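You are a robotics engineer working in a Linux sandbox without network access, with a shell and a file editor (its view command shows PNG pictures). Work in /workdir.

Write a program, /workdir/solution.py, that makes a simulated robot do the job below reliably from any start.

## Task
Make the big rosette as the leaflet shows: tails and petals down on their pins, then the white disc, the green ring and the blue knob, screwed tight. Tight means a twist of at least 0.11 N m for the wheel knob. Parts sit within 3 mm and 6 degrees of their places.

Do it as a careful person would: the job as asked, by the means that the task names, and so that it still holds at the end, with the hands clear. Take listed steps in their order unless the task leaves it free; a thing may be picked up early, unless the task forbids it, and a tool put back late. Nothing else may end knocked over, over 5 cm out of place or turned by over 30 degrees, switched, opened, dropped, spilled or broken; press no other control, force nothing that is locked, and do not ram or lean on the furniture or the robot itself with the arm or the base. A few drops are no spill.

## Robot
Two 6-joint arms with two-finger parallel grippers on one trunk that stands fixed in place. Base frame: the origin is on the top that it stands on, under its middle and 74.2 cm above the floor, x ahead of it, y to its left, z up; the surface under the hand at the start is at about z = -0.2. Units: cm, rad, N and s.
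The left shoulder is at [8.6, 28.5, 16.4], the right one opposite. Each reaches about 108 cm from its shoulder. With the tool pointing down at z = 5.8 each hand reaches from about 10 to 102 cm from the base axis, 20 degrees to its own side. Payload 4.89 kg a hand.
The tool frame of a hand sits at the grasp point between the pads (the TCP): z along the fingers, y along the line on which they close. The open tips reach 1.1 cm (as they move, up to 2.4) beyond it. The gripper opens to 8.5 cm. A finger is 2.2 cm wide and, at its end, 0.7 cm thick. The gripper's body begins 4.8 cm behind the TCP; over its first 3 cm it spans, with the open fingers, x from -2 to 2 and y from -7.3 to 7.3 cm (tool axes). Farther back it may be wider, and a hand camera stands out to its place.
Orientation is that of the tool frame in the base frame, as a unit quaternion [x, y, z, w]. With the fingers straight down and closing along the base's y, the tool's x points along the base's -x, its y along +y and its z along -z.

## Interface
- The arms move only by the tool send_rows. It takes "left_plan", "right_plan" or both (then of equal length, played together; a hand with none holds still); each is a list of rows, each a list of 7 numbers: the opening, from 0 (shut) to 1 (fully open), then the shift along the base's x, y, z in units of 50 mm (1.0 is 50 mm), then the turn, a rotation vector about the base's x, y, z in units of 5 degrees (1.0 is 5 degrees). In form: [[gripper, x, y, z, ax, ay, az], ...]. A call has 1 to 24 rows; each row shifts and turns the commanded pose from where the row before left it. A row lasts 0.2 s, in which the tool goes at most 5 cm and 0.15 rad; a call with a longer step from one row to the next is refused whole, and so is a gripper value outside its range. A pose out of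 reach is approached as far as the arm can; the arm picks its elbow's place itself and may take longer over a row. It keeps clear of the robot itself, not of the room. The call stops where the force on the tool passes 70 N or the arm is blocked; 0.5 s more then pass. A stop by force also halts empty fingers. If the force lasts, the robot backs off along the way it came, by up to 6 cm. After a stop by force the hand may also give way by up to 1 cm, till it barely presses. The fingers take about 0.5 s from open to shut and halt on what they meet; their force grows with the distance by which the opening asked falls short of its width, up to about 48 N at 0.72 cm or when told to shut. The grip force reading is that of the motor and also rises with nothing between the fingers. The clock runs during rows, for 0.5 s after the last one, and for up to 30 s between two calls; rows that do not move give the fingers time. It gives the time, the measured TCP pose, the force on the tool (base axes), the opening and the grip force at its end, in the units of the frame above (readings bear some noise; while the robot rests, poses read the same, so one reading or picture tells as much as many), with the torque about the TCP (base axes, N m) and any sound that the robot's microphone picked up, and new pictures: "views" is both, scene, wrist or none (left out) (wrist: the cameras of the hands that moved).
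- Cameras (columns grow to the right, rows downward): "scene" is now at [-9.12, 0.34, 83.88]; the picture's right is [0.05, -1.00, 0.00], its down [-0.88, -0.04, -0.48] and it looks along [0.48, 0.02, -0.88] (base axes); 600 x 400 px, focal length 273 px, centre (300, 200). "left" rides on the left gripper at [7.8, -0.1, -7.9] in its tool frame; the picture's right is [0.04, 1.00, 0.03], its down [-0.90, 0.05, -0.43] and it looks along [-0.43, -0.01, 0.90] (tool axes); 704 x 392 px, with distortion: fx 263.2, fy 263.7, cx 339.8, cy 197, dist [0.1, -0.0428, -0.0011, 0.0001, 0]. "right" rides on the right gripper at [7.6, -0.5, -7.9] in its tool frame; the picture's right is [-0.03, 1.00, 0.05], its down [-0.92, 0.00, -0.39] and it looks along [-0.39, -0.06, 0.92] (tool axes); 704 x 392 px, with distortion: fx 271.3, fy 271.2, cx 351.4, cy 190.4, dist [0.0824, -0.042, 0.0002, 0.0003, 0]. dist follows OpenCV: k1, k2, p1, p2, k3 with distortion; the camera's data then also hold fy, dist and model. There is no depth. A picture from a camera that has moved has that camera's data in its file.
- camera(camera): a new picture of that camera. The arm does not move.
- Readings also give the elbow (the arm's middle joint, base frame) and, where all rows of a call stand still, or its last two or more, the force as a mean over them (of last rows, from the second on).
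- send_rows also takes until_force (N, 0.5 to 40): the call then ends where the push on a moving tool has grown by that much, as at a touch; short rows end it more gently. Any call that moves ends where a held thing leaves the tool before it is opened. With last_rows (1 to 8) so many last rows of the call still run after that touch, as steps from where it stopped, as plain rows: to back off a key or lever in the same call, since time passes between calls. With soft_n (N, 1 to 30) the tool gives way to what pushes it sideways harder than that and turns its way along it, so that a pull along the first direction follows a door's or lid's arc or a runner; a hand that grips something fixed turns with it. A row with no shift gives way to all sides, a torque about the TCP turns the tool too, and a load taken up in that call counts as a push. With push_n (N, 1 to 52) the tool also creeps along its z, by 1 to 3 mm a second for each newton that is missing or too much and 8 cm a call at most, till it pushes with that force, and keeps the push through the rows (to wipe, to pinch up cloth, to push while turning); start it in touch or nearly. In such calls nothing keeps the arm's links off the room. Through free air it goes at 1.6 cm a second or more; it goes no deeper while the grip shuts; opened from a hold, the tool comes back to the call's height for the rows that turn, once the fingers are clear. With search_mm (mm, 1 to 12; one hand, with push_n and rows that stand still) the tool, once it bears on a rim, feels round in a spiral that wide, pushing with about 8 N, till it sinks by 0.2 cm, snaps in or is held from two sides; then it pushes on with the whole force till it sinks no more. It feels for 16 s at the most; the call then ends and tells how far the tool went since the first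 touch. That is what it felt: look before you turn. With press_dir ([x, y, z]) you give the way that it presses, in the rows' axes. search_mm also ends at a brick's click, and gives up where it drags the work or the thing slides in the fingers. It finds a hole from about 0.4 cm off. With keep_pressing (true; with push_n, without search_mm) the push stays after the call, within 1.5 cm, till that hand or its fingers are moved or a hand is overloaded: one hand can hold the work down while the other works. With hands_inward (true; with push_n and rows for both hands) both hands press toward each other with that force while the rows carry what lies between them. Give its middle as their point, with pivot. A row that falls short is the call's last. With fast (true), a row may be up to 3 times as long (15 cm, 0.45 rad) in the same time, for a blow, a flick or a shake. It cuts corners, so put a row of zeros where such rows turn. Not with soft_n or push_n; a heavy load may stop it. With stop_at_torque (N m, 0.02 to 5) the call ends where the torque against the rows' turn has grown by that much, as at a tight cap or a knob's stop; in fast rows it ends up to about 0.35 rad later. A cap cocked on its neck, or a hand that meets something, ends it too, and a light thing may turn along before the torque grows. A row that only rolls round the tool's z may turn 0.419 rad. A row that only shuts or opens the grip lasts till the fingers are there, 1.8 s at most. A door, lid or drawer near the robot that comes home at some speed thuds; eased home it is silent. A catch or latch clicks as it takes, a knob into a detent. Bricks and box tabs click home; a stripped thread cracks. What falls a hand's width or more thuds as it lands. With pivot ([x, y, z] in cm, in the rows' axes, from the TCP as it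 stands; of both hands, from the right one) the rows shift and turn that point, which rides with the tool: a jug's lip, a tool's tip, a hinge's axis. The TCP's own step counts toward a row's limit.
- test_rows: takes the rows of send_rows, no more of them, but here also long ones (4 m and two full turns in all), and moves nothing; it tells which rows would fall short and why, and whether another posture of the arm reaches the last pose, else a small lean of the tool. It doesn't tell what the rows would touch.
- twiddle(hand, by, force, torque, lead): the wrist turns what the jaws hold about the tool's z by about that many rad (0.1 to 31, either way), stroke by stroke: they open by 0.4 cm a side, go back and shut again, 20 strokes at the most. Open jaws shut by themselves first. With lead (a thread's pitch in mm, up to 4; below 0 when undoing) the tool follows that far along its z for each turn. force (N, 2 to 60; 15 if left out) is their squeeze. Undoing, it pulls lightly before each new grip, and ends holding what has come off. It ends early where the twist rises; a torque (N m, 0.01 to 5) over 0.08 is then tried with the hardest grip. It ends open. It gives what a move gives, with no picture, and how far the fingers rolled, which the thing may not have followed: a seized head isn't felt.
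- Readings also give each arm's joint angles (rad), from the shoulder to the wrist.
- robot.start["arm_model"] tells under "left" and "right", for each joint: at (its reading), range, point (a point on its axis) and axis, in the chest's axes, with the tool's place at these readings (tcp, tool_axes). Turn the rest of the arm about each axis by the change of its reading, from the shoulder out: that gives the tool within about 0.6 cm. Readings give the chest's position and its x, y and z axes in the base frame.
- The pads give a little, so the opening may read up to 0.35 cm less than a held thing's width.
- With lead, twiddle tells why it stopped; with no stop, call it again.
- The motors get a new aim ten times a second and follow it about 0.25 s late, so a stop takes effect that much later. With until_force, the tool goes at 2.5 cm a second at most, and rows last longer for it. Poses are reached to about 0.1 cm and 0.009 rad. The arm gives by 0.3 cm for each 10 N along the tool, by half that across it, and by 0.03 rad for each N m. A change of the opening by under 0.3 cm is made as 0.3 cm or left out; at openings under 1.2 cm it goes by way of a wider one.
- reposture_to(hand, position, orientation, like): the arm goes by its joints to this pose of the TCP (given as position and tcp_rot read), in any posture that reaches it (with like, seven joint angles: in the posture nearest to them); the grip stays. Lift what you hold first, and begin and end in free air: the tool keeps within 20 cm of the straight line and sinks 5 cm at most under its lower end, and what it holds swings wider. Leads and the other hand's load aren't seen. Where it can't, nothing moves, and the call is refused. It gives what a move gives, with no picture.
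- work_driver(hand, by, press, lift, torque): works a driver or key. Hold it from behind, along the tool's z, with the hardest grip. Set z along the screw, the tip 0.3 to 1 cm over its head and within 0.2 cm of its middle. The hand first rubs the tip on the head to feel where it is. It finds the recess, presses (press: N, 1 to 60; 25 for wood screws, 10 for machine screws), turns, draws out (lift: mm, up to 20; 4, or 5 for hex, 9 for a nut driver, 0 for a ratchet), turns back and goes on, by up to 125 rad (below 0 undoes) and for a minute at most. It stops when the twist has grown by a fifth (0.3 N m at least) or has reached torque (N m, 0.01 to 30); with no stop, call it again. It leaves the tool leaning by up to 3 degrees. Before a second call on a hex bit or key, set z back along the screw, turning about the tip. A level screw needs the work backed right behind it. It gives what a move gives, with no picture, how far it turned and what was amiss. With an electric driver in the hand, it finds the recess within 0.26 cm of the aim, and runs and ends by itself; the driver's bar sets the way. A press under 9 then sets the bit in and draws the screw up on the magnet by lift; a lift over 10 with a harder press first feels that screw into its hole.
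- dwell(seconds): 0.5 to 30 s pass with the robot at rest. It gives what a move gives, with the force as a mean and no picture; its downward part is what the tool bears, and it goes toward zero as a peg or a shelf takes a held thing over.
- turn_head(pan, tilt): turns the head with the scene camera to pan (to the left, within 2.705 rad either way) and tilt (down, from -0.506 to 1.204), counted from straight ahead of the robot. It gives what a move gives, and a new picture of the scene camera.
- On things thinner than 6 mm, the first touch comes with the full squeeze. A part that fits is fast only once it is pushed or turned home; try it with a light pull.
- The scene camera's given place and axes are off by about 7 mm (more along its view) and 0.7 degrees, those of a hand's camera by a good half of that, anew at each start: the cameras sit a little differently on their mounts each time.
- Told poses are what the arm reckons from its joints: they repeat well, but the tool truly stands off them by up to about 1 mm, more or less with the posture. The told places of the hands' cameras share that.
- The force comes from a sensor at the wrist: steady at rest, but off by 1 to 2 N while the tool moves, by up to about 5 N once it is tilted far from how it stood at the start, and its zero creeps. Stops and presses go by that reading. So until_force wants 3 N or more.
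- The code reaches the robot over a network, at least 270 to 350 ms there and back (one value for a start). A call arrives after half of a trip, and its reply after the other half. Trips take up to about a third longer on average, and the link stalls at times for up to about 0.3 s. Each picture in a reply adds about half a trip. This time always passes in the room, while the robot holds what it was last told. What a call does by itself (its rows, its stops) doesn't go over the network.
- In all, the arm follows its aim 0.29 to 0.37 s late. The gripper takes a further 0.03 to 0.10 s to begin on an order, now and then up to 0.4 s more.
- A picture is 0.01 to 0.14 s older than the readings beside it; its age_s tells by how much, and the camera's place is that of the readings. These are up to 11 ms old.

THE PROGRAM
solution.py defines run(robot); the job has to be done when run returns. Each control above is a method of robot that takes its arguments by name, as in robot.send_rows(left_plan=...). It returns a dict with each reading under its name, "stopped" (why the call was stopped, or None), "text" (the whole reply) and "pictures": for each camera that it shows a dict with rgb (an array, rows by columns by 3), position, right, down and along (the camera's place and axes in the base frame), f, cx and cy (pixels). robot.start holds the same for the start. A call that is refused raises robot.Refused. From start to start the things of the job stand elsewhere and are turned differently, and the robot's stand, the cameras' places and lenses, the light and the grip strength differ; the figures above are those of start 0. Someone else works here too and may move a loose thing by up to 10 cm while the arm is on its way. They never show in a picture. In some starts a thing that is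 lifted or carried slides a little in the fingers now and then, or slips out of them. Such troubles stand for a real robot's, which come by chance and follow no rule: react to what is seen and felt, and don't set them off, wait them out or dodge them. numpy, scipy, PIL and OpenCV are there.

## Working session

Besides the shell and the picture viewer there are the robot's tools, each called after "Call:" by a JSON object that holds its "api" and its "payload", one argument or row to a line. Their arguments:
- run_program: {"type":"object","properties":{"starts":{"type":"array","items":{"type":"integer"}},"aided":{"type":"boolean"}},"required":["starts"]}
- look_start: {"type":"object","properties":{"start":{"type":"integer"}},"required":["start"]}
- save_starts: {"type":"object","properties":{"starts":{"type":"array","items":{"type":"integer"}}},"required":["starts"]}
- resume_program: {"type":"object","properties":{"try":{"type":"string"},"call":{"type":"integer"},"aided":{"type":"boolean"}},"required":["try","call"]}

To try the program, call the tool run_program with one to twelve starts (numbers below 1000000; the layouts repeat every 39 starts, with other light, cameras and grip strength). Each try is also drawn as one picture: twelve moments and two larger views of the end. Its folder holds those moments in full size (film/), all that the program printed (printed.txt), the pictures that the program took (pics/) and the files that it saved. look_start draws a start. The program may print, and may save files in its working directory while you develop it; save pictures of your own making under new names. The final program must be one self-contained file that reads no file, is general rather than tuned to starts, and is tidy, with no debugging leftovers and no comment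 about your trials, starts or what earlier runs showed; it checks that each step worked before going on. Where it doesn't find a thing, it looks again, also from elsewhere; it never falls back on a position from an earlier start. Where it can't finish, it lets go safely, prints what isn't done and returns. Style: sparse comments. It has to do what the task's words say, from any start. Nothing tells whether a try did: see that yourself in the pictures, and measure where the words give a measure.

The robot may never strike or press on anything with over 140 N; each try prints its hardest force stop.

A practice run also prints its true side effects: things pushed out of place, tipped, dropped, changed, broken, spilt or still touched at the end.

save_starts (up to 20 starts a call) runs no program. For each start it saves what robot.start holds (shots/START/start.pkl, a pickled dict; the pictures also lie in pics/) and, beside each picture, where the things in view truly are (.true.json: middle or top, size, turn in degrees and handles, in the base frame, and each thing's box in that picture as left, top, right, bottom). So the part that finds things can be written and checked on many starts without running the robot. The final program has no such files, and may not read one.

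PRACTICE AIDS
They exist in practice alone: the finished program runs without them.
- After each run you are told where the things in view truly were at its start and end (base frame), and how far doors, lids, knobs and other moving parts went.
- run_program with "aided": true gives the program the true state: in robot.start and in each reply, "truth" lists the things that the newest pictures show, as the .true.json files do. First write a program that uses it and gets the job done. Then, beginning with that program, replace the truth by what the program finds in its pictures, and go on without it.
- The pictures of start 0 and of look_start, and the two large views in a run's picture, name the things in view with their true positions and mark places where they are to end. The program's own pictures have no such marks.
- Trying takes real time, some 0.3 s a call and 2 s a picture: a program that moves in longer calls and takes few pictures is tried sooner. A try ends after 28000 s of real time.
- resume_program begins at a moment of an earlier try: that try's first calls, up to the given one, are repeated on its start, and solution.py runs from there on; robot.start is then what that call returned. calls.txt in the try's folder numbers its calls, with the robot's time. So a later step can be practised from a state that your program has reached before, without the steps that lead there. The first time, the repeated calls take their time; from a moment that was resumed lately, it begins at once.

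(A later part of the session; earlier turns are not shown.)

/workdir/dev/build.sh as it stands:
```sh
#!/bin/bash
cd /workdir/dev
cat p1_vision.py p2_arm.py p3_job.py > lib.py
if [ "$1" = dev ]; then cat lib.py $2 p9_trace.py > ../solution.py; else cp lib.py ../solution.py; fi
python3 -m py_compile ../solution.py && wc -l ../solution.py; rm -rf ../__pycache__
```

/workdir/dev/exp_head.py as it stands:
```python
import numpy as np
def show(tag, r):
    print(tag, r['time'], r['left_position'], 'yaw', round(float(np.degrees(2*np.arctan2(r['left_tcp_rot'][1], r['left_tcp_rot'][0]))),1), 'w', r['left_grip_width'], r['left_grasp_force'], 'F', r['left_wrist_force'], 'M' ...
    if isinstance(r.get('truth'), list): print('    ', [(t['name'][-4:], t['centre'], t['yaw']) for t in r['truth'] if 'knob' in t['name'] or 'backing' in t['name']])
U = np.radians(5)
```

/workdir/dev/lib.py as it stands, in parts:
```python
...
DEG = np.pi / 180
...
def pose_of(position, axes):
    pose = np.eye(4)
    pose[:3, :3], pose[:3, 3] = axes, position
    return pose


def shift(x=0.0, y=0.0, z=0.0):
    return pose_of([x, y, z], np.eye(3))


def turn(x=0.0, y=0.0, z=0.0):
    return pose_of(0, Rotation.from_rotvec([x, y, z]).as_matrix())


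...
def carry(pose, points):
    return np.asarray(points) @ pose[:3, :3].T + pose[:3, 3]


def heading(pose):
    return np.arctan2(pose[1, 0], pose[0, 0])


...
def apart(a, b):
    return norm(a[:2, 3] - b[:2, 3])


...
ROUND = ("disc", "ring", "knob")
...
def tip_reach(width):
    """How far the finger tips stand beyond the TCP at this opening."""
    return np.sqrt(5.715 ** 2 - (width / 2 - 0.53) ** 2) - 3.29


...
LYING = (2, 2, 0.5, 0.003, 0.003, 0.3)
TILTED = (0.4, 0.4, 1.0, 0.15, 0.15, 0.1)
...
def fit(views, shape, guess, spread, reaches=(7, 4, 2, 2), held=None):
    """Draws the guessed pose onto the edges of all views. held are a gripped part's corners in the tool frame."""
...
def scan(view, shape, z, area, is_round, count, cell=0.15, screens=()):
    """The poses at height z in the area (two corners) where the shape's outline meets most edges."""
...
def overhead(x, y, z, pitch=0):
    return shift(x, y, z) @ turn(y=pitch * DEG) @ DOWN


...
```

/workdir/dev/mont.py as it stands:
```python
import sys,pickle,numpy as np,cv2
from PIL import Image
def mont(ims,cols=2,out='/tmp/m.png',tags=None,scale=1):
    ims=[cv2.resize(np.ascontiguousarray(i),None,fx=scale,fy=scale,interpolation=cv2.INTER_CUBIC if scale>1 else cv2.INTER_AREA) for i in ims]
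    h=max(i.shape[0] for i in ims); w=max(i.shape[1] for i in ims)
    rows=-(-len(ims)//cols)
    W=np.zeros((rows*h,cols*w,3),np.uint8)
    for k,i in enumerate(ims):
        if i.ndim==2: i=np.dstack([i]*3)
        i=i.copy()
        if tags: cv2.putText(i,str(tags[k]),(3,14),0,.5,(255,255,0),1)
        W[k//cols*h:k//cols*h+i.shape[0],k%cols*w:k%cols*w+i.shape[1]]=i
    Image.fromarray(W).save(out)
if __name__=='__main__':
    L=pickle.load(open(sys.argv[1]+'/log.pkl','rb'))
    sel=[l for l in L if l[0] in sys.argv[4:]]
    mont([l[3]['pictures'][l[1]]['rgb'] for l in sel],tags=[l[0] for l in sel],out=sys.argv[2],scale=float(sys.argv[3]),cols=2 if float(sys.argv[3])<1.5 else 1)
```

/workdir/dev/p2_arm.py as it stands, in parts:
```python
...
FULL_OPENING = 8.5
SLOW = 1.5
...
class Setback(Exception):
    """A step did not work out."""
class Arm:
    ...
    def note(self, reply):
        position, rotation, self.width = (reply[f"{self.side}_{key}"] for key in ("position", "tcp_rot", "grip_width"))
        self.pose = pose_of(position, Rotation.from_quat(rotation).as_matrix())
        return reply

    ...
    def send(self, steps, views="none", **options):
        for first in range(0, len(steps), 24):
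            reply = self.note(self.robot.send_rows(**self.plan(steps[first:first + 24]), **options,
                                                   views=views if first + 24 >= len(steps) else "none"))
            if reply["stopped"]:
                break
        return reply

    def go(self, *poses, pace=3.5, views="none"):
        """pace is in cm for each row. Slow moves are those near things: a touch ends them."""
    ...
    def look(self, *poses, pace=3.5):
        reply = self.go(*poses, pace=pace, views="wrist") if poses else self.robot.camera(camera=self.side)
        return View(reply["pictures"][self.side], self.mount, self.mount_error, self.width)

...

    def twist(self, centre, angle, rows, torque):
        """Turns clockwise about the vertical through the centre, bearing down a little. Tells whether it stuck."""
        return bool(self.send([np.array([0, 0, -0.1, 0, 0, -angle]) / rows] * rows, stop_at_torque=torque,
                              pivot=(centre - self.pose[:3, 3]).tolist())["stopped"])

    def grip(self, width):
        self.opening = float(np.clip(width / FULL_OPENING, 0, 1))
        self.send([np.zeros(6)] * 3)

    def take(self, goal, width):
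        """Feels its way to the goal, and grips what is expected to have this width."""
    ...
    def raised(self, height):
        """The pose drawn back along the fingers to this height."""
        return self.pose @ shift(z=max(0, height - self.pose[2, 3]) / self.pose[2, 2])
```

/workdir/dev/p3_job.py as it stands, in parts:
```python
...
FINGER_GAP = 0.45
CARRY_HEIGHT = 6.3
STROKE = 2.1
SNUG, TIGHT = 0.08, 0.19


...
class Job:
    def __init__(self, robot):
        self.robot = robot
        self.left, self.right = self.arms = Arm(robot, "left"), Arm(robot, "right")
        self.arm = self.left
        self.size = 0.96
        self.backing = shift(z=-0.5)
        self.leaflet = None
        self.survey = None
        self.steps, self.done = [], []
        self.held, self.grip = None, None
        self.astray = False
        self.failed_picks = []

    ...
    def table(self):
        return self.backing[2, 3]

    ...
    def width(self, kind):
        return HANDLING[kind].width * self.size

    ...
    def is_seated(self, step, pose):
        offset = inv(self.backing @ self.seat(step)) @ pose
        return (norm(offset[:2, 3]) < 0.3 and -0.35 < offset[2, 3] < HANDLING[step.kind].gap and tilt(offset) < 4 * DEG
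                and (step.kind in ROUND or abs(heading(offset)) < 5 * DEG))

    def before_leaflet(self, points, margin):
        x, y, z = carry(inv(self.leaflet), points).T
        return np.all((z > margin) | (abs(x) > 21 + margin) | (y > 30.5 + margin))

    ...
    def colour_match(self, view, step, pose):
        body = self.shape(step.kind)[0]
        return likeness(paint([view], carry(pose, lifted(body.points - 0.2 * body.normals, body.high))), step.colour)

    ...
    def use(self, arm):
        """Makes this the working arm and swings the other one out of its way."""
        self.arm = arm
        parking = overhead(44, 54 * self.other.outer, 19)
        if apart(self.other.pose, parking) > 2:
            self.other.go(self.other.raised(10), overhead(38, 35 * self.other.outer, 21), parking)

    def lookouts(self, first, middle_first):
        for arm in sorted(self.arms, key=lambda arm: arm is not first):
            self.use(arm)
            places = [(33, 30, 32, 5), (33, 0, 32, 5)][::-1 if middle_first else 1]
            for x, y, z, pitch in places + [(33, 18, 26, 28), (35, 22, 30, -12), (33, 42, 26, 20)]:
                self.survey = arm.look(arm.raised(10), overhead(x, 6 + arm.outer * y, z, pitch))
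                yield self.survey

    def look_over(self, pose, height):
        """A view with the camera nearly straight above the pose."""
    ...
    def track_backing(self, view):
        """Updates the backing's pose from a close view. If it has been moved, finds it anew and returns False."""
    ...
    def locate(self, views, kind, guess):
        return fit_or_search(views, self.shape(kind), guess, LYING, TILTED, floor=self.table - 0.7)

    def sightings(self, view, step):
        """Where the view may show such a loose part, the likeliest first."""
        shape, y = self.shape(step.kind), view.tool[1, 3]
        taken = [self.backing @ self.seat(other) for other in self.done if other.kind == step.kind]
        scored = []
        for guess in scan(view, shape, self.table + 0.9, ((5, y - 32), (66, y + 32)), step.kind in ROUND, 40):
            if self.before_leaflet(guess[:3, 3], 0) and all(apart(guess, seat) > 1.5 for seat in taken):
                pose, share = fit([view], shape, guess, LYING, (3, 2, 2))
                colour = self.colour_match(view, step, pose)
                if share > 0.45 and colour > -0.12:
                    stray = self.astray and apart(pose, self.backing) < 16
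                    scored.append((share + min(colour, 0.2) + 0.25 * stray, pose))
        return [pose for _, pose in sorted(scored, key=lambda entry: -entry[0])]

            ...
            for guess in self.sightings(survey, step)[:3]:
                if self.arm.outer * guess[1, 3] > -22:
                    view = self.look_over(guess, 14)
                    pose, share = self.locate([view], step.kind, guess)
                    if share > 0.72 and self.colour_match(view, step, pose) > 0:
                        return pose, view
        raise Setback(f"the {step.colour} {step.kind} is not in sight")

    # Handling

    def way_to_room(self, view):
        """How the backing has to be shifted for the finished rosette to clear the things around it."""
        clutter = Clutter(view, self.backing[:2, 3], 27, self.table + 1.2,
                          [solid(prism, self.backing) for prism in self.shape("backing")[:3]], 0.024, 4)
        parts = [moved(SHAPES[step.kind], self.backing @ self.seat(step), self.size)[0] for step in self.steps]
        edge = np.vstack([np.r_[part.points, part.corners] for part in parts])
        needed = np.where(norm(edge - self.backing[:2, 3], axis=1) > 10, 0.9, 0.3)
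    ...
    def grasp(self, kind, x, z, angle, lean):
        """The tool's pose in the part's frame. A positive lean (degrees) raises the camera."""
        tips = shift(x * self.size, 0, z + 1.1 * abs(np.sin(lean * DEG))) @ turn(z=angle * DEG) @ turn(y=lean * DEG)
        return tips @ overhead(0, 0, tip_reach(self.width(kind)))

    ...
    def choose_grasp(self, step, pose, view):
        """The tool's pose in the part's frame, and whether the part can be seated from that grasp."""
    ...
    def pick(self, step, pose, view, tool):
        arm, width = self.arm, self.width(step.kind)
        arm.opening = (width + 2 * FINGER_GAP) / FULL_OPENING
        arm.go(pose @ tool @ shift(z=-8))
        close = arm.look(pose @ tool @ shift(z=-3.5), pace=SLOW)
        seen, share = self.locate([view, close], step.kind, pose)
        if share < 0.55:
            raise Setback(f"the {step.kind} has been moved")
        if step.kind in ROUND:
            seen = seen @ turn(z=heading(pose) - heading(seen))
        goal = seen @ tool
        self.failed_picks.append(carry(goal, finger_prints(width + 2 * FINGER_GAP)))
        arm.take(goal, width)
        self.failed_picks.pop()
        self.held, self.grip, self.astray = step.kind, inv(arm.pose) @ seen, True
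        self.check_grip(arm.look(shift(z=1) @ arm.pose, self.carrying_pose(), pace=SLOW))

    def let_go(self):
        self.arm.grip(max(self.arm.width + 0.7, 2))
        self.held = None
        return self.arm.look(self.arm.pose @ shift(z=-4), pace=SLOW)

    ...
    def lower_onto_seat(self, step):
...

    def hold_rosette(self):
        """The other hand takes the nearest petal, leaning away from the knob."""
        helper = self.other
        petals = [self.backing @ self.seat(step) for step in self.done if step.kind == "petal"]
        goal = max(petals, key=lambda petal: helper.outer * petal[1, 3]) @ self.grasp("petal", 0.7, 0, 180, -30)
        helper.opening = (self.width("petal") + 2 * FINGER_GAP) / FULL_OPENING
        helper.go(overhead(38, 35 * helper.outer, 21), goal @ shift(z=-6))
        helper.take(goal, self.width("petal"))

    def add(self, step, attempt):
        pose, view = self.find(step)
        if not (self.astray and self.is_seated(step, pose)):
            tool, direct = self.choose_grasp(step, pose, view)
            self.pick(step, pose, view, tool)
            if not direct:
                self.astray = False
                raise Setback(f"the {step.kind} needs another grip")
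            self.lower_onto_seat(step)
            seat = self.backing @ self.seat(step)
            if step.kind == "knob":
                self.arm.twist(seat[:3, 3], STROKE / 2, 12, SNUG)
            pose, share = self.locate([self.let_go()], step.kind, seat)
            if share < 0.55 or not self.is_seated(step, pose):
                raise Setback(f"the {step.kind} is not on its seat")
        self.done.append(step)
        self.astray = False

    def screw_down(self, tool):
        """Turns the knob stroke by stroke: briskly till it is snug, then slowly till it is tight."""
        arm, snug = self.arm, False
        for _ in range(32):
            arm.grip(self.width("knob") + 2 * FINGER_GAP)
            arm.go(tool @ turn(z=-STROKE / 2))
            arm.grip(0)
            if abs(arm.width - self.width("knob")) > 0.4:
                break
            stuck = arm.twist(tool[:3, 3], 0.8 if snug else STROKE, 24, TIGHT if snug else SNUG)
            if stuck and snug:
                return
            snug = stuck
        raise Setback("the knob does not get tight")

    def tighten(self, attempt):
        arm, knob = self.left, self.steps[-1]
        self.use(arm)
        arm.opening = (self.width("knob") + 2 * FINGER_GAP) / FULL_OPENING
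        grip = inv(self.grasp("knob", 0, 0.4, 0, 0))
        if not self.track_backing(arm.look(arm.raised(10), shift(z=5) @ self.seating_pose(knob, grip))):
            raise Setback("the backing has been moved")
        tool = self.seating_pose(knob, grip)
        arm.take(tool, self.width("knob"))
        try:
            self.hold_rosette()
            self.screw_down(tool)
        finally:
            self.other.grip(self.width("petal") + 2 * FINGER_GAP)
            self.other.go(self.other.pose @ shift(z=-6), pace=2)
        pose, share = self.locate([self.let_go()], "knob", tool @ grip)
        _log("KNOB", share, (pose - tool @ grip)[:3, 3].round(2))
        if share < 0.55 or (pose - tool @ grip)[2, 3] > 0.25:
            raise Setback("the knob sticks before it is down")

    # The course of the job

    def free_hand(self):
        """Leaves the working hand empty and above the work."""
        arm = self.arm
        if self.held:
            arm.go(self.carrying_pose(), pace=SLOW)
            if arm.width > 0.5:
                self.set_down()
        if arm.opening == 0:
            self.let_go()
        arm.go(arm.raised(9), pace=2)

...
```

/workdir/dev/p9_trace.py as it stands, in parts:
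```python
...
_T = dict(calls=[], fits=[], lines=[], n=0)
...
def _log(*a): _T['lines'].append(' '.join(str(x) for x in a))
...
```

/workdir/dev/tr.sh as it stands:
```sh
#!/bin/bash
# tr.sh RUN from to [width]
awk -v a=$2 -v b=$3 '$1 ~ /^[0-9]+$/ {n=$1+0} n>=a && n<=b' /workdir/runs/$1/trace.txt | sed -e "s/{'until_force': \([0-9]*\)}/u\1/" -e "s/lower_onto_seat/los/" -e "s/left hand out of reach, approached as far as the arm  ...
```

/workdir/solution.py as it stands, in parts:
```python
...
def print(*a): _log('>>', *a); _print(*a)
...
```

```bash
cd /workdir && dev/tr.sh 019_start3 306 330 175; grep -E "screw_down/twist" runs/019_start2/trace.txt | tail -1 | cut -c1-40; cat dev/exp_head.py - > solution.py <<'EOF'
def run(robot):
    def mz(r): return r['left_moment'][2]
    robot.send_rows(left_plan=[[0.55]+[0]*6]*3, views='none')
    print('rest', [mz(robot.send_rows(left_plan=[[0.55]+[0]*6]*6, views='none')) for _ in range(8)])
    print('dwell', [mz(robot.dwell(seconds=2)) for _ in range(8)])
    robot.send_rows(left_plan=[[0]*7]*3, views='none')
    out = []
    for i in range(20):
        r = robot.send_rows(left_plan=[[0,0,0,0,0,0,-0.4]]*3+[[0]*7]*6, views='none')
        T = {t['name'][-4:]: t for t in r['truth']}
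        out.append((int(T['knob']['yaw'] - T['king']['yaw']) % 360, mz(r), mz(robot.dwell(seconds=1))) + tuple(v for k, v in r.items() if ('sound' in k or 'hear' in k) and v))
    print(*out)
    print([k for k in r if 'left' in k])
EOF
```

```text
306 t772 los l u10 p [33.89,11.18,6.85] w 3.53 F [0.0,0.6,-0.4] M [-0.11,0.01,-0.01] 
307 t774 los/settle l  p [33.88,11.3,6.83] w 3.53 F [0.5,0.2,-0.4] M [-0.02,0.07,-0.01] 
308 t776 los/feel l u7 p [33.93,11.3,6.23] w 3.53 F [0.6,0.4,0.5] M [0.03,0.02,0.02] {STOP row 11 (lef'}
   fit 701 los/check_grip [309] share 0.95 at [33.94,11.24,3.57] yaw -30.0 tilt 0.4 d [0.01,-0.02,-0.01] [0.1,0.1,-0.0]
GAP Step(colour='blue',kind='knob',seat=0) 0.76
310 t780 twist l {'stop_at_torque': 0.08} p [33.98,11.29,6.21] w 3.53 F [-0.9,1.0,2.7] M [-0.1,-0.1,0.02] 
       [('king',[30.5,10.9,1.5],-84.0,0),('knob',[33.9,11.3,4.3],126.0,0)]
311 t782 let_go/grip l  p [33.99,11.26,6.13] w 4.2 F [-0.2,0.0,-0.8] M [0.02,-0.02,0.0] 
312 t785 let_go/look l u10 p [33.99,11.27,10.13] w 4.2 F [0.5,0.3,-0.4] M [-0.04,0.08,-0.01] 
   fit 702 locate [312] share 0.84 at [33.93,11.29,3.57] yaw -173.0 tilt 0.0 d [-0.03,-0.08,0.74] [-0.0,0.0,-0.0]
313 t788 tighten/look l  p [34.0,11.13,10.51] w 4.49 F [-0.1,-0.3,-0.9] M [0.05,-0.01,-0.03] 
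   fit 715 tighten/track_backing [313] share 0.80 at [33.94,11.27,-0.89] yaw -173.4 tilt 0.0 d [-0.03,-0.06,-0.01] [0.0,0.0,-0.4]
314 t792 tighten/take l u10 p [33.88,11.32,7.28] w 4.49 F [0.4,0.7,0.4] M [-0.12,0.08,0.0] 
315 t794 tighten/take/feel l u4 p [33.97,11.2,5.49] w 4.49 F [0.3,-0.2,-0.1] M [0.01,0.05,-0.01] 
316 t796 tighten/take/grip l  p [33.96,11.2,5.5] w 3.48 F [-0.2,0.2,0.5] M [-0.01,0.05,0.02] 
317 t801 tighten/hold_rosette r  p [29.99,2.46,8.27] w 5.11 F [-0.1,-1.3,0.3] M [0.13,0.05,-0.02] 
318 t804 tighten/hold_rosette/take r u10 p [30.92,4.29,4.59] w 5.11 F [0.0,-1.7,0.4] M [0.18,0.05,0.01] 
319 t807 hold_rosette/take/feel r u4 p [31.4,5.21,3.05] w 5.11 F [0.2,-1.7,0.5] M [0.16,0.07,0.01] 
320 t809 hold_rosette/take/grip r  p [31.4,5.19,3.05] w 4.32 F [0.0,-1.2,0.5] M [0.11,0.04,-0.02] 
321 t811 tighten/screw_down/grip l  p [33.96,11.2,5.5] w 4.49 F [0.0,0.4,-0.2] M [-0.08,0.02,0.01] 
322 t814 tighten/screw_down l  p [33.5,11.45,5.48] w 4.49 F [-14.8,8.7,2.4] M [-0.81,-1.01,-1.12] 
323 t815 tighten/screw_down/grip l  p [33.82,11.47,5.64] w 3.48 F [-4.7,7.6,4.0] M [-0.36,-0.05,-0.14] 
324 t816 tighten/screw_down/twist l {'stop_at_torque': 0.08} p [33.86,11.5,5.65] w 3.48 F [-0.3,1.8,1.3] M [-0.21,0.1,-0.06] {STOP row 3 (left hand): the torque grew by the am
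       [('king',[31.1,10.9,1.5],-87.0,0),('knob',[34.5,11.1,4.3],124.0,0)]
325 t818 tighten/screw_down/grip l  p [33.87,11.52,5.64] w 4.39 F [1.2,1.6,-0.6] M [-0.1,0.12,0.02] 
326 t820 tighten/screw_down l  p [33.89,11.32,5.55] w 4.44 F [-0.2,5.7,0.9] M [-0.54,0.03,-0.15] 
327 t822 tighten/screw_down/grip l  p [33.92,11.26,5.68] w 3.48 F [0.0,3.5,3.1] M [-0.58,0.25,-0.06] 
328 t830 tighten/screw_down/twist l {'stop_at_torque': 0.19} p [34.13,11.41,5.68] w 3.48 F [7.1,6.8,2.7] M [0.02,0.38,0.06] 
       [('king',[30.9,10.7,1.5],-87.0,1),('knob',[34.3,10.9,4.3],78.0,1)]
329 t832 tighten/screw_down/grip l  p [33.92,11.3,5.48] w 4.44 F [0.1,-0.5,0.3] M [0.07,0.03,-0.01] 
330 t834 tighten/screw_down l  p [33.53,11.39,5.56] w 4.44 F [-14.0,8.7,0.2] M [-0.74,-0.97,-1.05] 
375 t973 tighten/screw_down/twist l {'st
```

```bash
cd /workdir && cp solution.py dev/exp_torque.py && cat dev/exp_head.py - > solution.py <<'EOF'
def run(robot):
    robot.camera(camera='scene'); robot.camera(camera='left'); robot.camera(camera='right')
    robot.send_rows(right_plan=[[0.62]+[0]*6]*3+[[0.62,-0.1,-0.23,0.43,0,0,0]]*3+[[0.62,0,-0.6,0.1,1.5,0,0]]*5, views='wrist')
    robot.send_rows(left_plan=[[0.53,0,0,0,0,0,-2]]*12, right_plan=[[0.62]+[0]*6]*12, views='wrist')
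EOF
```

```text
(no output)
```

Call:
{"api": "resume_program", "payload": {
  "try": "019_start3",
  "call": 322,
  "aided": true
}}

```text
start 3: the program ran to its end; ended at 822 s after 5 calls; force stops 0; side effects: the hand isn't clear of rosette green; picture: runs/020_start3/film.png
truly, at the start (base frame, cm): rosette backing middle [30.5, 10.7, 1.5], turned -84.0 degrees; rosette petal middle [29.7, -15.8, 0.7], turned -94.0 degrees; rosette petal middle [30.9, -26.7, 0.7], turned -84.0 degrees; rosette petal middle [38.4, -15.8, 0.7], turned -72.0 degrees; rosette petal middle [38.7, -25.9, 0.7], turned -84.0 degrees; rosette petal middle [45.5, -14.7, 0.7], turned -84.0 degrees; rosette petal middle [46.5, -25.0, 0.7], turned -84.0 degrees; rosette tail middle [27.8, 39.0, 0.7], turned 10.0 degrees; rosette tail middle [26.6, 33.2, 0.7], turned -177.0 degrees; rosette disc middle [39.4, 39.5, 0.4], turned -96.0 degrees; rosette ring middle [40.6, 26.9, 0.1], turned 68.0 degrees; wheel knob middle [13.9, 23.2, -0.2], turned -114.0 degrees; big rosette leaflet middle [61.2, 9.5, 12.4], turned -84.0 degrees; petal tray middle [38.2, -20.7, -0.1], turned -84.0 degrees; rosette parts tray middle [32.9, 35.3, -0.1], turned -87.0 degrees
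truly, at the end (base frame, cm): rosette backing middle [30.9, 10.8, 1.5], turned -84.0 degrees; rosette petal middle [31.4, 15.1, 1.1], turned 126.0 degrees; rosette petal middle [32.4, 6.6, 1.1], turned -112.0 degrees; rosette petal middle [37.2, 7.2, 1.1], turned -52.0 degrees; rosette petal middle [36.2, 15.7, 1.1], turned 69.0 degrees; rosette petal middle [29.4, 10.6, 1.1], turned -174.0 degrees; rosette petal middle [39.2, 11.8, 1.1], turned 9.0 degrees; rosette tail middle [23.1, 13.7, 0.3], turned 172.0 degrees; rosette tail middle [23.0, 9.9, 0.3], turned -175.0 degrees; rosette tail middle [23.9, 6.3, 0.3], turned -160.0 degrees; rosette disc middle [34.3, 11.1, 2.2], turned 157.0 degrees; rosette ring middle [34.3, 11.2, 2.4], turned 58.0 degrees; wheel knob middle [34.3, 11.2, 4.3], turned 125.0 degrees; petal tray middle [38.2, -20.7, -0.1], turned -84.0 degrees; rosette parts tray middle [32.9, 35.3, -0.1], turned -87.0 degrees; big rosette leaflet middle [61.2, 9.5, 12.4], turned -84.0 degrees
```

```bash
cd /workdir && ls runs/020_start3/pics | grep png | tail -7; python3 - <<'EOF'
import sys,glob,os; sys.path.insert(0,'dev')
from mont import mont
import numpy as np,cv2
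from PIL import Image
fs=sorted(glob.glob('runs/020_start3/pics/*.png'),key=lambda f:int(os.path.basename(f).split('_')[0]))[-6:]
ims=[]
for f in fs:
    a=np.array(Image.open(f).convert('RGB'))
    if 'scene' in f: a=cv2.resize(a[140:238,190:366],(704,392),interpolation=cv2.INTER_CUBIC)
    ims.append((255*(a/255)**0.6).astype(np.uint8))
mont(ims,2,'/tmp/m.png',[os.path.basename(f) for f in fs])
EOF
```

```text
374_scene.png
375_left.png
376_right.png
377_right.png
378_left.png
378_right.png
```

View /tmp/m.png

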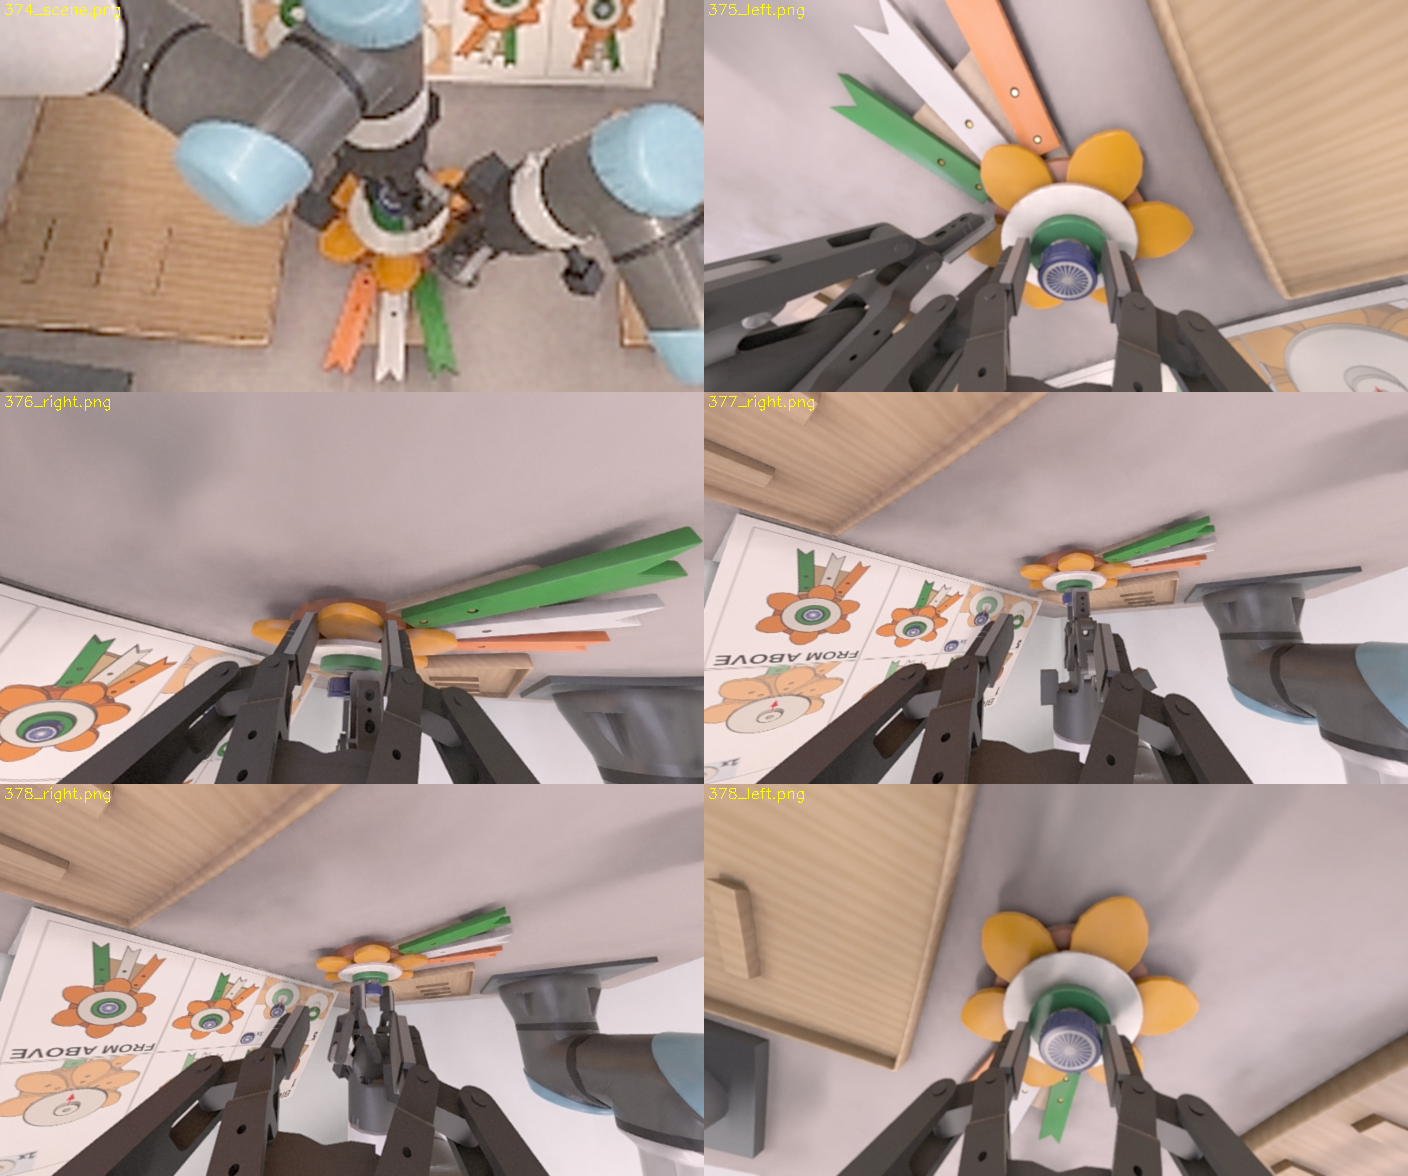

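```bash
cd /workdir && cp dev/exp_torque.py solution.py && cd dev && python3 - <<'EOF'
from lib import *
from scipy.spatial import cKDTree
def hand(w):
    P=[]; h=w/2; tip=tip_reach(w)
    for z in np.arange(-22,tip,0.3):
        if z>-1.5: xs,y0,y1=1.1,h,h+0.8+0.2*(tip-z)
        elif z>-4.8: xs,y0,y1=1.4+0.6*(-1.5-z)/3.3,h-0.3*(-1.5-z),h+2.2+(6.5-h-2.2)*(-1.5-z)/3.3
        elif z>-8.8: xs,y0,y1=2,0.8,6.9
        else: xs=0
        if xs: P+=[(x,s*y,z) for x in np.linspace(-xs,xs,9) for y in np.linspace(y0,y1,14) for s in(-1,1)]
        if z<-8: P+=[(3.9*np.cos(a),4.3*np.sin(a),z) for a in np.arange(0,6.28,0.08)]
    return np.array(P)
size=0.93
L,R=hand(4.5),hand(4.35)
for x,lean,half,off in ((0.7,30,60,23),(0.7,30,45,0),(1.2,36,60,0),(1.2,36,50,0),(1.2,36,45,0),(1.2,38,45,0),(1.2,38,50,0),(0.9,38,45,0),(1.2,40,45,0)):
    tool=shift((5.3+x)*size,0,1.6*size+1.1*np.sin(lean*DEG))@turn(z=np.pi)@turn(y=-lean*DEG)@overhead(0,0,tip_reach(4.35))
    T=cKDTree(carry(tool,R))
    d=[T.query(carry(shift(z=4*size+0.4)@turn(z=(a+off)*DEG)@overhead(0,0,tip_reach(3.5)),L))[0].min() for a in np.linspace(-half,half,13)]
    print(x,lean,half,off,'gap',round(min(d),2),'camera z',carry(tool,(10.2,0,-6.7))[2].round(1))
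EOF
```

```text
0.7 30 60 23 gap 0.25 camera z 4.6
0.7 30 45 0 gap 1.98 camera z 4.6
1.2 36 60 0 gap 2.21 camera z 3.3
1.2 36 50 0 gap 2.84 camera z 3.3
1.2 36 45 0 gap 2.85 camera z 3.3
1.2 38 45 0 gap 2.84 camera z 2.9
1.2 38 50 0 gap 2.84 camera z 2.9
0.9 38 45 0 gap 2.62 camera z 2.9
1.2 40 45 0 gap 2.84 camera z 2.4
```

Call:
{"api": "resume_program", "payload": {
  "try": "019_start2",
  "call": 374,
  "aided": true
}}

```text
start 2: the program ran to its end; ended at 1104 s after 58 calls; force stops 0; side effects: rosette petal1 is still touched; rosette knob is still touched; picture: runs/021_start2/film.png
truly, at the start (base frame, cm): rosette backing middle [47.7, 7.9, 1.8], turned -177.0 degrees; rosette petal middle [29.8, -15.5, 0.9], turned -98.0 degrees; rosette petal middle [28.2, -27.0, 0.9], turned -98.0 degrees; rosette petal middle [37.7, -16.5, 0.9], turned -98.0 degrees; rosette petal middle [35.5, -29.0, 0.9], turned -156.0 degrees; rosette petal middle [45.4, -18.4, 0.9], turned 77.0 degrees; rosette petal middle [44.4, -30.8, 0.9], turned 97.0 degrees; rosette tail middle [39.4, 41.3, 0.9], turned -5.0 degrees; rosette tail middle [42.0, 47.3, 0.9], turned 158.0 degrees; rosette tail middle [38.2, 36.3, 0.9], turned 173.0 degrees; rosette disc middle [52.5, 40.5, 0.6], turned -108.0 degrees; rosette ring middle [52.0, 29.6, 0.3], turned 46.0 degrees; wheel knob middle [34.5, 30.7, 0.5], turned 133.0 degrees; petal tray middle [36.9, -22.3, 0.1], turned -98.0 degrees; big rosette leaflet middle [66.0, 7.3, 12.6], turned -97.0 degrees; rosette parts tray middle [44.5, 37.2, 0.1], turned -97.0 degrees
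truly, at the end (base frame, cm): rosette backing middle [47.0, 7.8, 1.8], turned -180.0 degrees; rosette petal middle [51.5, 6.7, 1.3], turned 29.0 degrees; rosette petal middle [47.1, -0.9, 1.4], turned -86.0 degrees; rosette petal middle [51.5, 1.6, 1.4], turned -30.0 degrees; rosette petal middle [42.5, 1.6, 1.4], turned -151.0 degrees; rosette petal middle [47.1, 9.3, 1.3], turned 88.0 degrees; rosette petal middle [42.5, 6.8, 1.3], turned 149.0 degrees; rosette tail middle [50.8, 15.6, 0.5], turned 76.0 degrees; rosette tail middle [46.9, 16.1, 0.5], turned 91.0 degrees; rosette tail middle [43.1, 15.5, 0.5], turned 103.0 degrees; rosette disc middle [46.9, 4.2, 2.5], turned 142.0 degrees; rosette ring middle [47.0, 4.1, 2.8], turned -61.0 degrees; wheel knob middle [47.0, 4.2, 4.0], turned 4.0 degrees; big rosette leaflet middle [66.0, 7.3, 12.6], turned -97.0 degrees; petal tray middle [36.9, -22.3, 0.1], turned -98.0 degrees; rosette parts tray middle [44.6, 37.2, 0.1], turned -97.0 degrees
rest [0.01, 0.01, 0.0, 0.01, 0.0, 0.0, 0.0, 0.0]
dwell [0.01, 0.0, 0.01, 0.0, 0.01, 0.0, 0.0, 0.0]
(240, 0.07, 0.09) (235, -0.06, -0.04) (230, 0.0, -0.06) (225, 0.18, 0.04) (219, 0.22, 0.16) (215, 0.29, 0.18) (210, 0.32, 0.23) (208, 0.39, 0.28) (205, 0.51, 0.31) (199, 0.59, 0.45) (197, 0.64, 0.43) (194, 0.65, 0.49) (192, 0.68, 0.53) (190, 0.65, 0.5) (189, 0.68, 0.49) (187, 0.53, 0.42) (186, 0.52, 0.4) (186, 0.41, 0.33) (185, 0.28, 0.25) (184, 0.47, 0.48)
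['left_position', 'left_tcp_rot', 'left_wrist_force', 'left_mean force', 'left_moment', 'left_grip_width', 'left_grasp_force', 'left_joint angles', 'left_elbow', "left joints allow a turn about the tool's z of"]
```

```bash
cd /workdir && cat > dev/ed.py <<'EOF'
class Ed:
    def __init__(e,name): e.p='/workdir/dev/'+name; e.s=open(e.p).read()
    def __enter__(e): return e
    def __exit__(e,t,*a):
        if t is None: open(e.p,'w').write(e.s)
    def rep(e,a,b):
        assert e.s.count(a)==1,(e.s.count(a),a); e.s=e.s.replace(a,b)
    def span(e,a,b,new):
        i=e.s.index(a); j=e.s.index(b,i+1) if b else len(e.s); e.s=e.s[:i]+new+e.s[j:]
EOF
cd dev && python3 - <<'EOF'
from ed import Ed
with Ed('p2_arm.py') as e:
    e.rep('''        position, rotation, self.width = (reply[f"{self.side}_{key}"] for key in ("position", "tcp_rot", "grip_width"))
''','''        position, rotation, self.width, self.moment = (reply[f"{self.side}_{name}"]
                                                       for name in ("position", "tcp_rot", "grip_width", "moment"))
''')
    e.span('''    def twist(self''','''    def grip(self''','''    def twist(self, centre, angle, torque):
        """Turns clockwise about the vertical through the centre, bearing down a little. Tells whether it stuck."""
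        count = int(angle / 0.09) + 1
        return bool(self.send([np.array([0, 0, -0.1, 0, 0, -angle]) / count] * count, stop_at_torque=torque,
                              pivot=(centre - self.pose[:3, 3]).tolist())["stopped"])

    def wring(self, torque):
        """Turns clockwise bit by bit, and tells whether the hand came to rest against this torque."""
        for _ in range(10):
            self.send([np.array([0, 0, 0, 0, 0, -1.5 * DEG])] * 3 + [np.zeros(6)] * 6)
            if self.moment[2] >= torque:
                return True
        return False

''')
with Ed('p3_job.py') as e:
    e.rep('''STROKE = 2.1
SNUG, TIGHT = 0.08, 0.19
''','''STROKE = 1.75
SNUG, TIGHT = 0.12, 0.23
''')
    e.rep("self.arm.twist(seat[:3, 3], STROKE / 2, 12, SNUG)","self.arm.twist(seat[:3, 3], 1.2, SNUG)")
    e.span('''    def hold_rosette(self''','''    def add(self''','')
    e.span('''    def screw_down(self''','''    # The course of the job''','''    def screw_down(self, tool):
        """Turns the knob stroke by stroke: briskly till it is snug, then slowly till it is tight."""
        arm, snug = self.arm, False
        for _ in range(40):
            arm.grip(self.width("knob") + 2 * FINGER_GAP)
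            arm.go(tool @ turn(z=-STROKE / 2))
            idle = arm.moment[2]
            arm.grip(0)
            if abs(arm.width - self.width("knob")) > 0.4 or abs(idle) > 0.1:
                break
            if snug and arm.wring(idle + TIGHT):
                return
            snug = not snug and arm.twist(tool[:3, 3], STROKE, SNUG)
        raise Setback("the knob does not get tight")

    def tightening_poses(self):
        """The left hand on the knob, and the right hand on the nearest petal, leaning away from it."""
        petal = min((self.backing @ self.seat(step) for step in self.steps if step.kind == "petal"),
                    key=lambda seat: seat[1, 3])
        knob = self.backing @ self.seat(self.steps[-1])
        return (pose_of(knob[:3, 3], petal[:3, :3]) @ self.grasp("knob", 0, 0.4, 0, 0),
                petal @ self.grasp("petal", 1.0, 0, 180, -36))

    def tighten(self, attempt):
        self.use(self.left)
        self.left.opening = (self.width("knob") + 2 * FINGER_GAP) / FULL_OPENING
        self.right.opening = (self.width("petal") + 2 * FINGER_GAP) / FULL_OPENING
        if not self.track_backing(self.left.look(self.left.raised(10), shift(z=5) @ self.tightening_poses()[0])):
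            raise Setback("the backing has been moved")
        on_knob, on_petal = self.tightening_poses()
        self.left.take(on_knob, self.width("knob"))
        try:
            self.right.go(overhead(38, -35, 21), on_petal @ shift(z=-8))
            self.right.take(on_petal, self.width("petal") - 0.1)
            self.screw_down(on_knob)
        finally:
            self.left.grip(self.width("knob") + 2 * FINGER_GAP)
            self.right.grip(self.width("petal") + 2 * FINGER_GAP)
            self.right.go(self.right.pose @ shift(z=-10), pace=2)
        seat = self.backing @ self.seat(self.steps[-1])
        pose, share = self.locate([self.let_go()], "knob", seat)
        _log("KNOB", share, (pose - seat)[:3, 3].round(2))
        if share < 0.55 or pose[2, 3] > seat[2, 3] + 0.25:
            raise Setback("the knob sticks before it is down")

''')
    e.span('''    def sightings(self''','''    # Handling''','''    def sightings(self, view, step, area, heights, spread):
        """Where in the area the view may show such a loose part, the likeliest first."""
        shape, scored = self.shape(step.kind), []
        for height in heights:
            for guess in scan(view, shape, self.table + height, area, step.kind in ROUND, 40 // len(heights)):
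                if self.before_leaflet(guess[:3, 3], 0):
                    pose, share = fit([view], shape, guess, spread, (3, 2, 2))
                    colour = self.colour_match(view, step, pose)
                    if share > 0.45 and colour > -0.12 and not self.is_built_in(step.kind, pose):
                        scored.append((share + min(colour, 0.2), pose))
        poses = [pose for _, pose in sorted(scored, key=lambda entry: -entry[0])]
        return [pose for i, pose in enumerate(poses) if all(apart(pose, other) > 1 for other in poses[:i])][:3]

    def guesses(self, step):
        """Searches where the part was lost, if it was, and then the whole table."""
        if self.lost_at is not None:
            place = self.lost_at[:2, 3]
            for aside in 0, 6:
                view = self.look_over(shift(y=aside) @ self.lost_at, 19)
                sightings = self.sightings(view, step, (place - 7, place + 7), (0.3, 1.3, 2.3, 3.3), TILTED)
                yield from sorted(sightings, key=lambda pose: apart(pose, self.lost_at) > 4)
        for view in self.lookouts(self.right if step.kind == "petal" else self.left, self.lost_at is not None):
            y = view.tool[1, 3]
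            yield from self.sightings(view, step, ((5, y - 32), (66, y + 32)), [0.9], LYING)

    def find(self, step):
        for guess in self.guesses(step):
            if self.arm.outer * guess[1, 3] > -22:
                view = self.look_over(guess, 14)
                pose, share = self.locate([view], step.kind, guess)
                if share > 0.72 and self.colour_match(view, step, pose) > 0:
                    if apart(pose, self.backing) < 13:
                        self.track_backing(view)
                    if not self.is_built_in(step.kind, pose):
                        return pose, view
        raise Setback(f"the {step.colour} {step.kind} is not in sight")

''')
    e.rep('''    def before_leaflet(self''','''    def is_built_in(self, kind, pose):
        offsets = [inv(self.backing @ self.seat(step)) @ pose for step in self.done if step.kind == kind]
        return any(norm(offset[:2, 3]) < 1 and abs(heading(offset)) < 12 * DEG for offset in offsets)

    def before_leaflet(self''')
    e.rep("        self.astray = False\n        self.failed","        self.lost_at = None\n        self.failed")
    e.rep("self.held, self.grip, self.astray = step.kind, inv(arm.pose) @ seen, True","self.held, self.grip = step.kind, inv(arm.pose) @ seen")
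    e.rep('''        self.held = None
        return self.arm.look''','''        if self.held:
            self.held, self.lost_at = None, self.arm.pose @ self.grip
        return self.arm.look''')
    e.span('''    def add(self''','''    def screw_down''','''    def add(self, step, attempt):
        pose, view = self.find(step)
        if not self.is_seated(step, pose):
            tool, direct = self.choose_grasp(step, pose, view)
            self.pick(step, pose, view, tool)
            if not direct:
                raise Setback(f"the {step.kind} needs another grip")
            self.lower_onto_seat(step)
            seat = self.backing @ self.seat(step)
            if step.kind == "knob":
                self.arm.twist(seat[:3, 3], 1.2, SNUG)
            pose, share = self.locate([self.let_go()], step.kind, seat)
            if share < 0.55 or not self.is_seated(step, pose):
                raise Setback(f"the {step.kind} is not on its seat")
        self.done.append(step)
        self.lost_at = None

''')
    e.s=e.s.replace("lost_at","left_at").replace("Searches where the part was lost, if it was, and then","Searches where the part left the fingers, if it did, and then").replace("tries=8","tries=12")
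EOF
cat > p4_drop.py <<'EOF'


# ---- practice only: lets parts fall ----
_rng = None
_go, _add = Arm.go, Job.add
def _add2(job, step, attempt):
    global _rng, _job
    _job = job
    if _rng is None: _rng = np.random.default_rng(int(abs(job.robot.start["left_position"][0]) * 100) + SEED)
    if attempt == 0: job.drop = _rng.choice(['end', 'end', 'end', 'any', 'low'])
    return _add(job, step, attempt)
def _go2(arm, *poses, pace=3.5, views="none"):
    job = globals().get('_job'); who = _sys._getframe(2).f_code.co_name + _sys._getframe(1).f_code.co_name
    if job and job.held and job.drop:
        first = 'line_up' in who and pace > SLOW
        if first if job.drop == 'any' or (job.drop == 'end' and job.held not in ROUND) else (not first and ('line_up' in who or 'lower' in who)):
            steps = arm.steps(poses, pace)
            n = _rng.integers(1, len(steps)) if job.drop == 'any' or not first else max(1, len(steps) - _rng.integers(1, 6))
            job.drop = None
            arm.send(steps[:n]); arm.opening = (arm.width + 0.5) / FULL_OPENING; arm.send([np.zeros(6)]); arm.grip(0)
            _log('DROP', job.held, [(t['centre'], t['yaw'], t['tilt']) for t in _T['calls'][-1][2].get('truth') or [] if job.held in t['name'] and 'tray' not in t['name'] and norm(t['centre'][:2] - (arm.pose @ job.grip)[:2, 3]) < 5])
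            raise Setback.__new__(Setback)
    return _go(arm, *poses, pace=pace, views=views)
Arm.go, Job.add = _go2, _add2
SEED = 0
EOF
./build.sh dev p4_drop.py
```

```text
1241 ../solution.py
```

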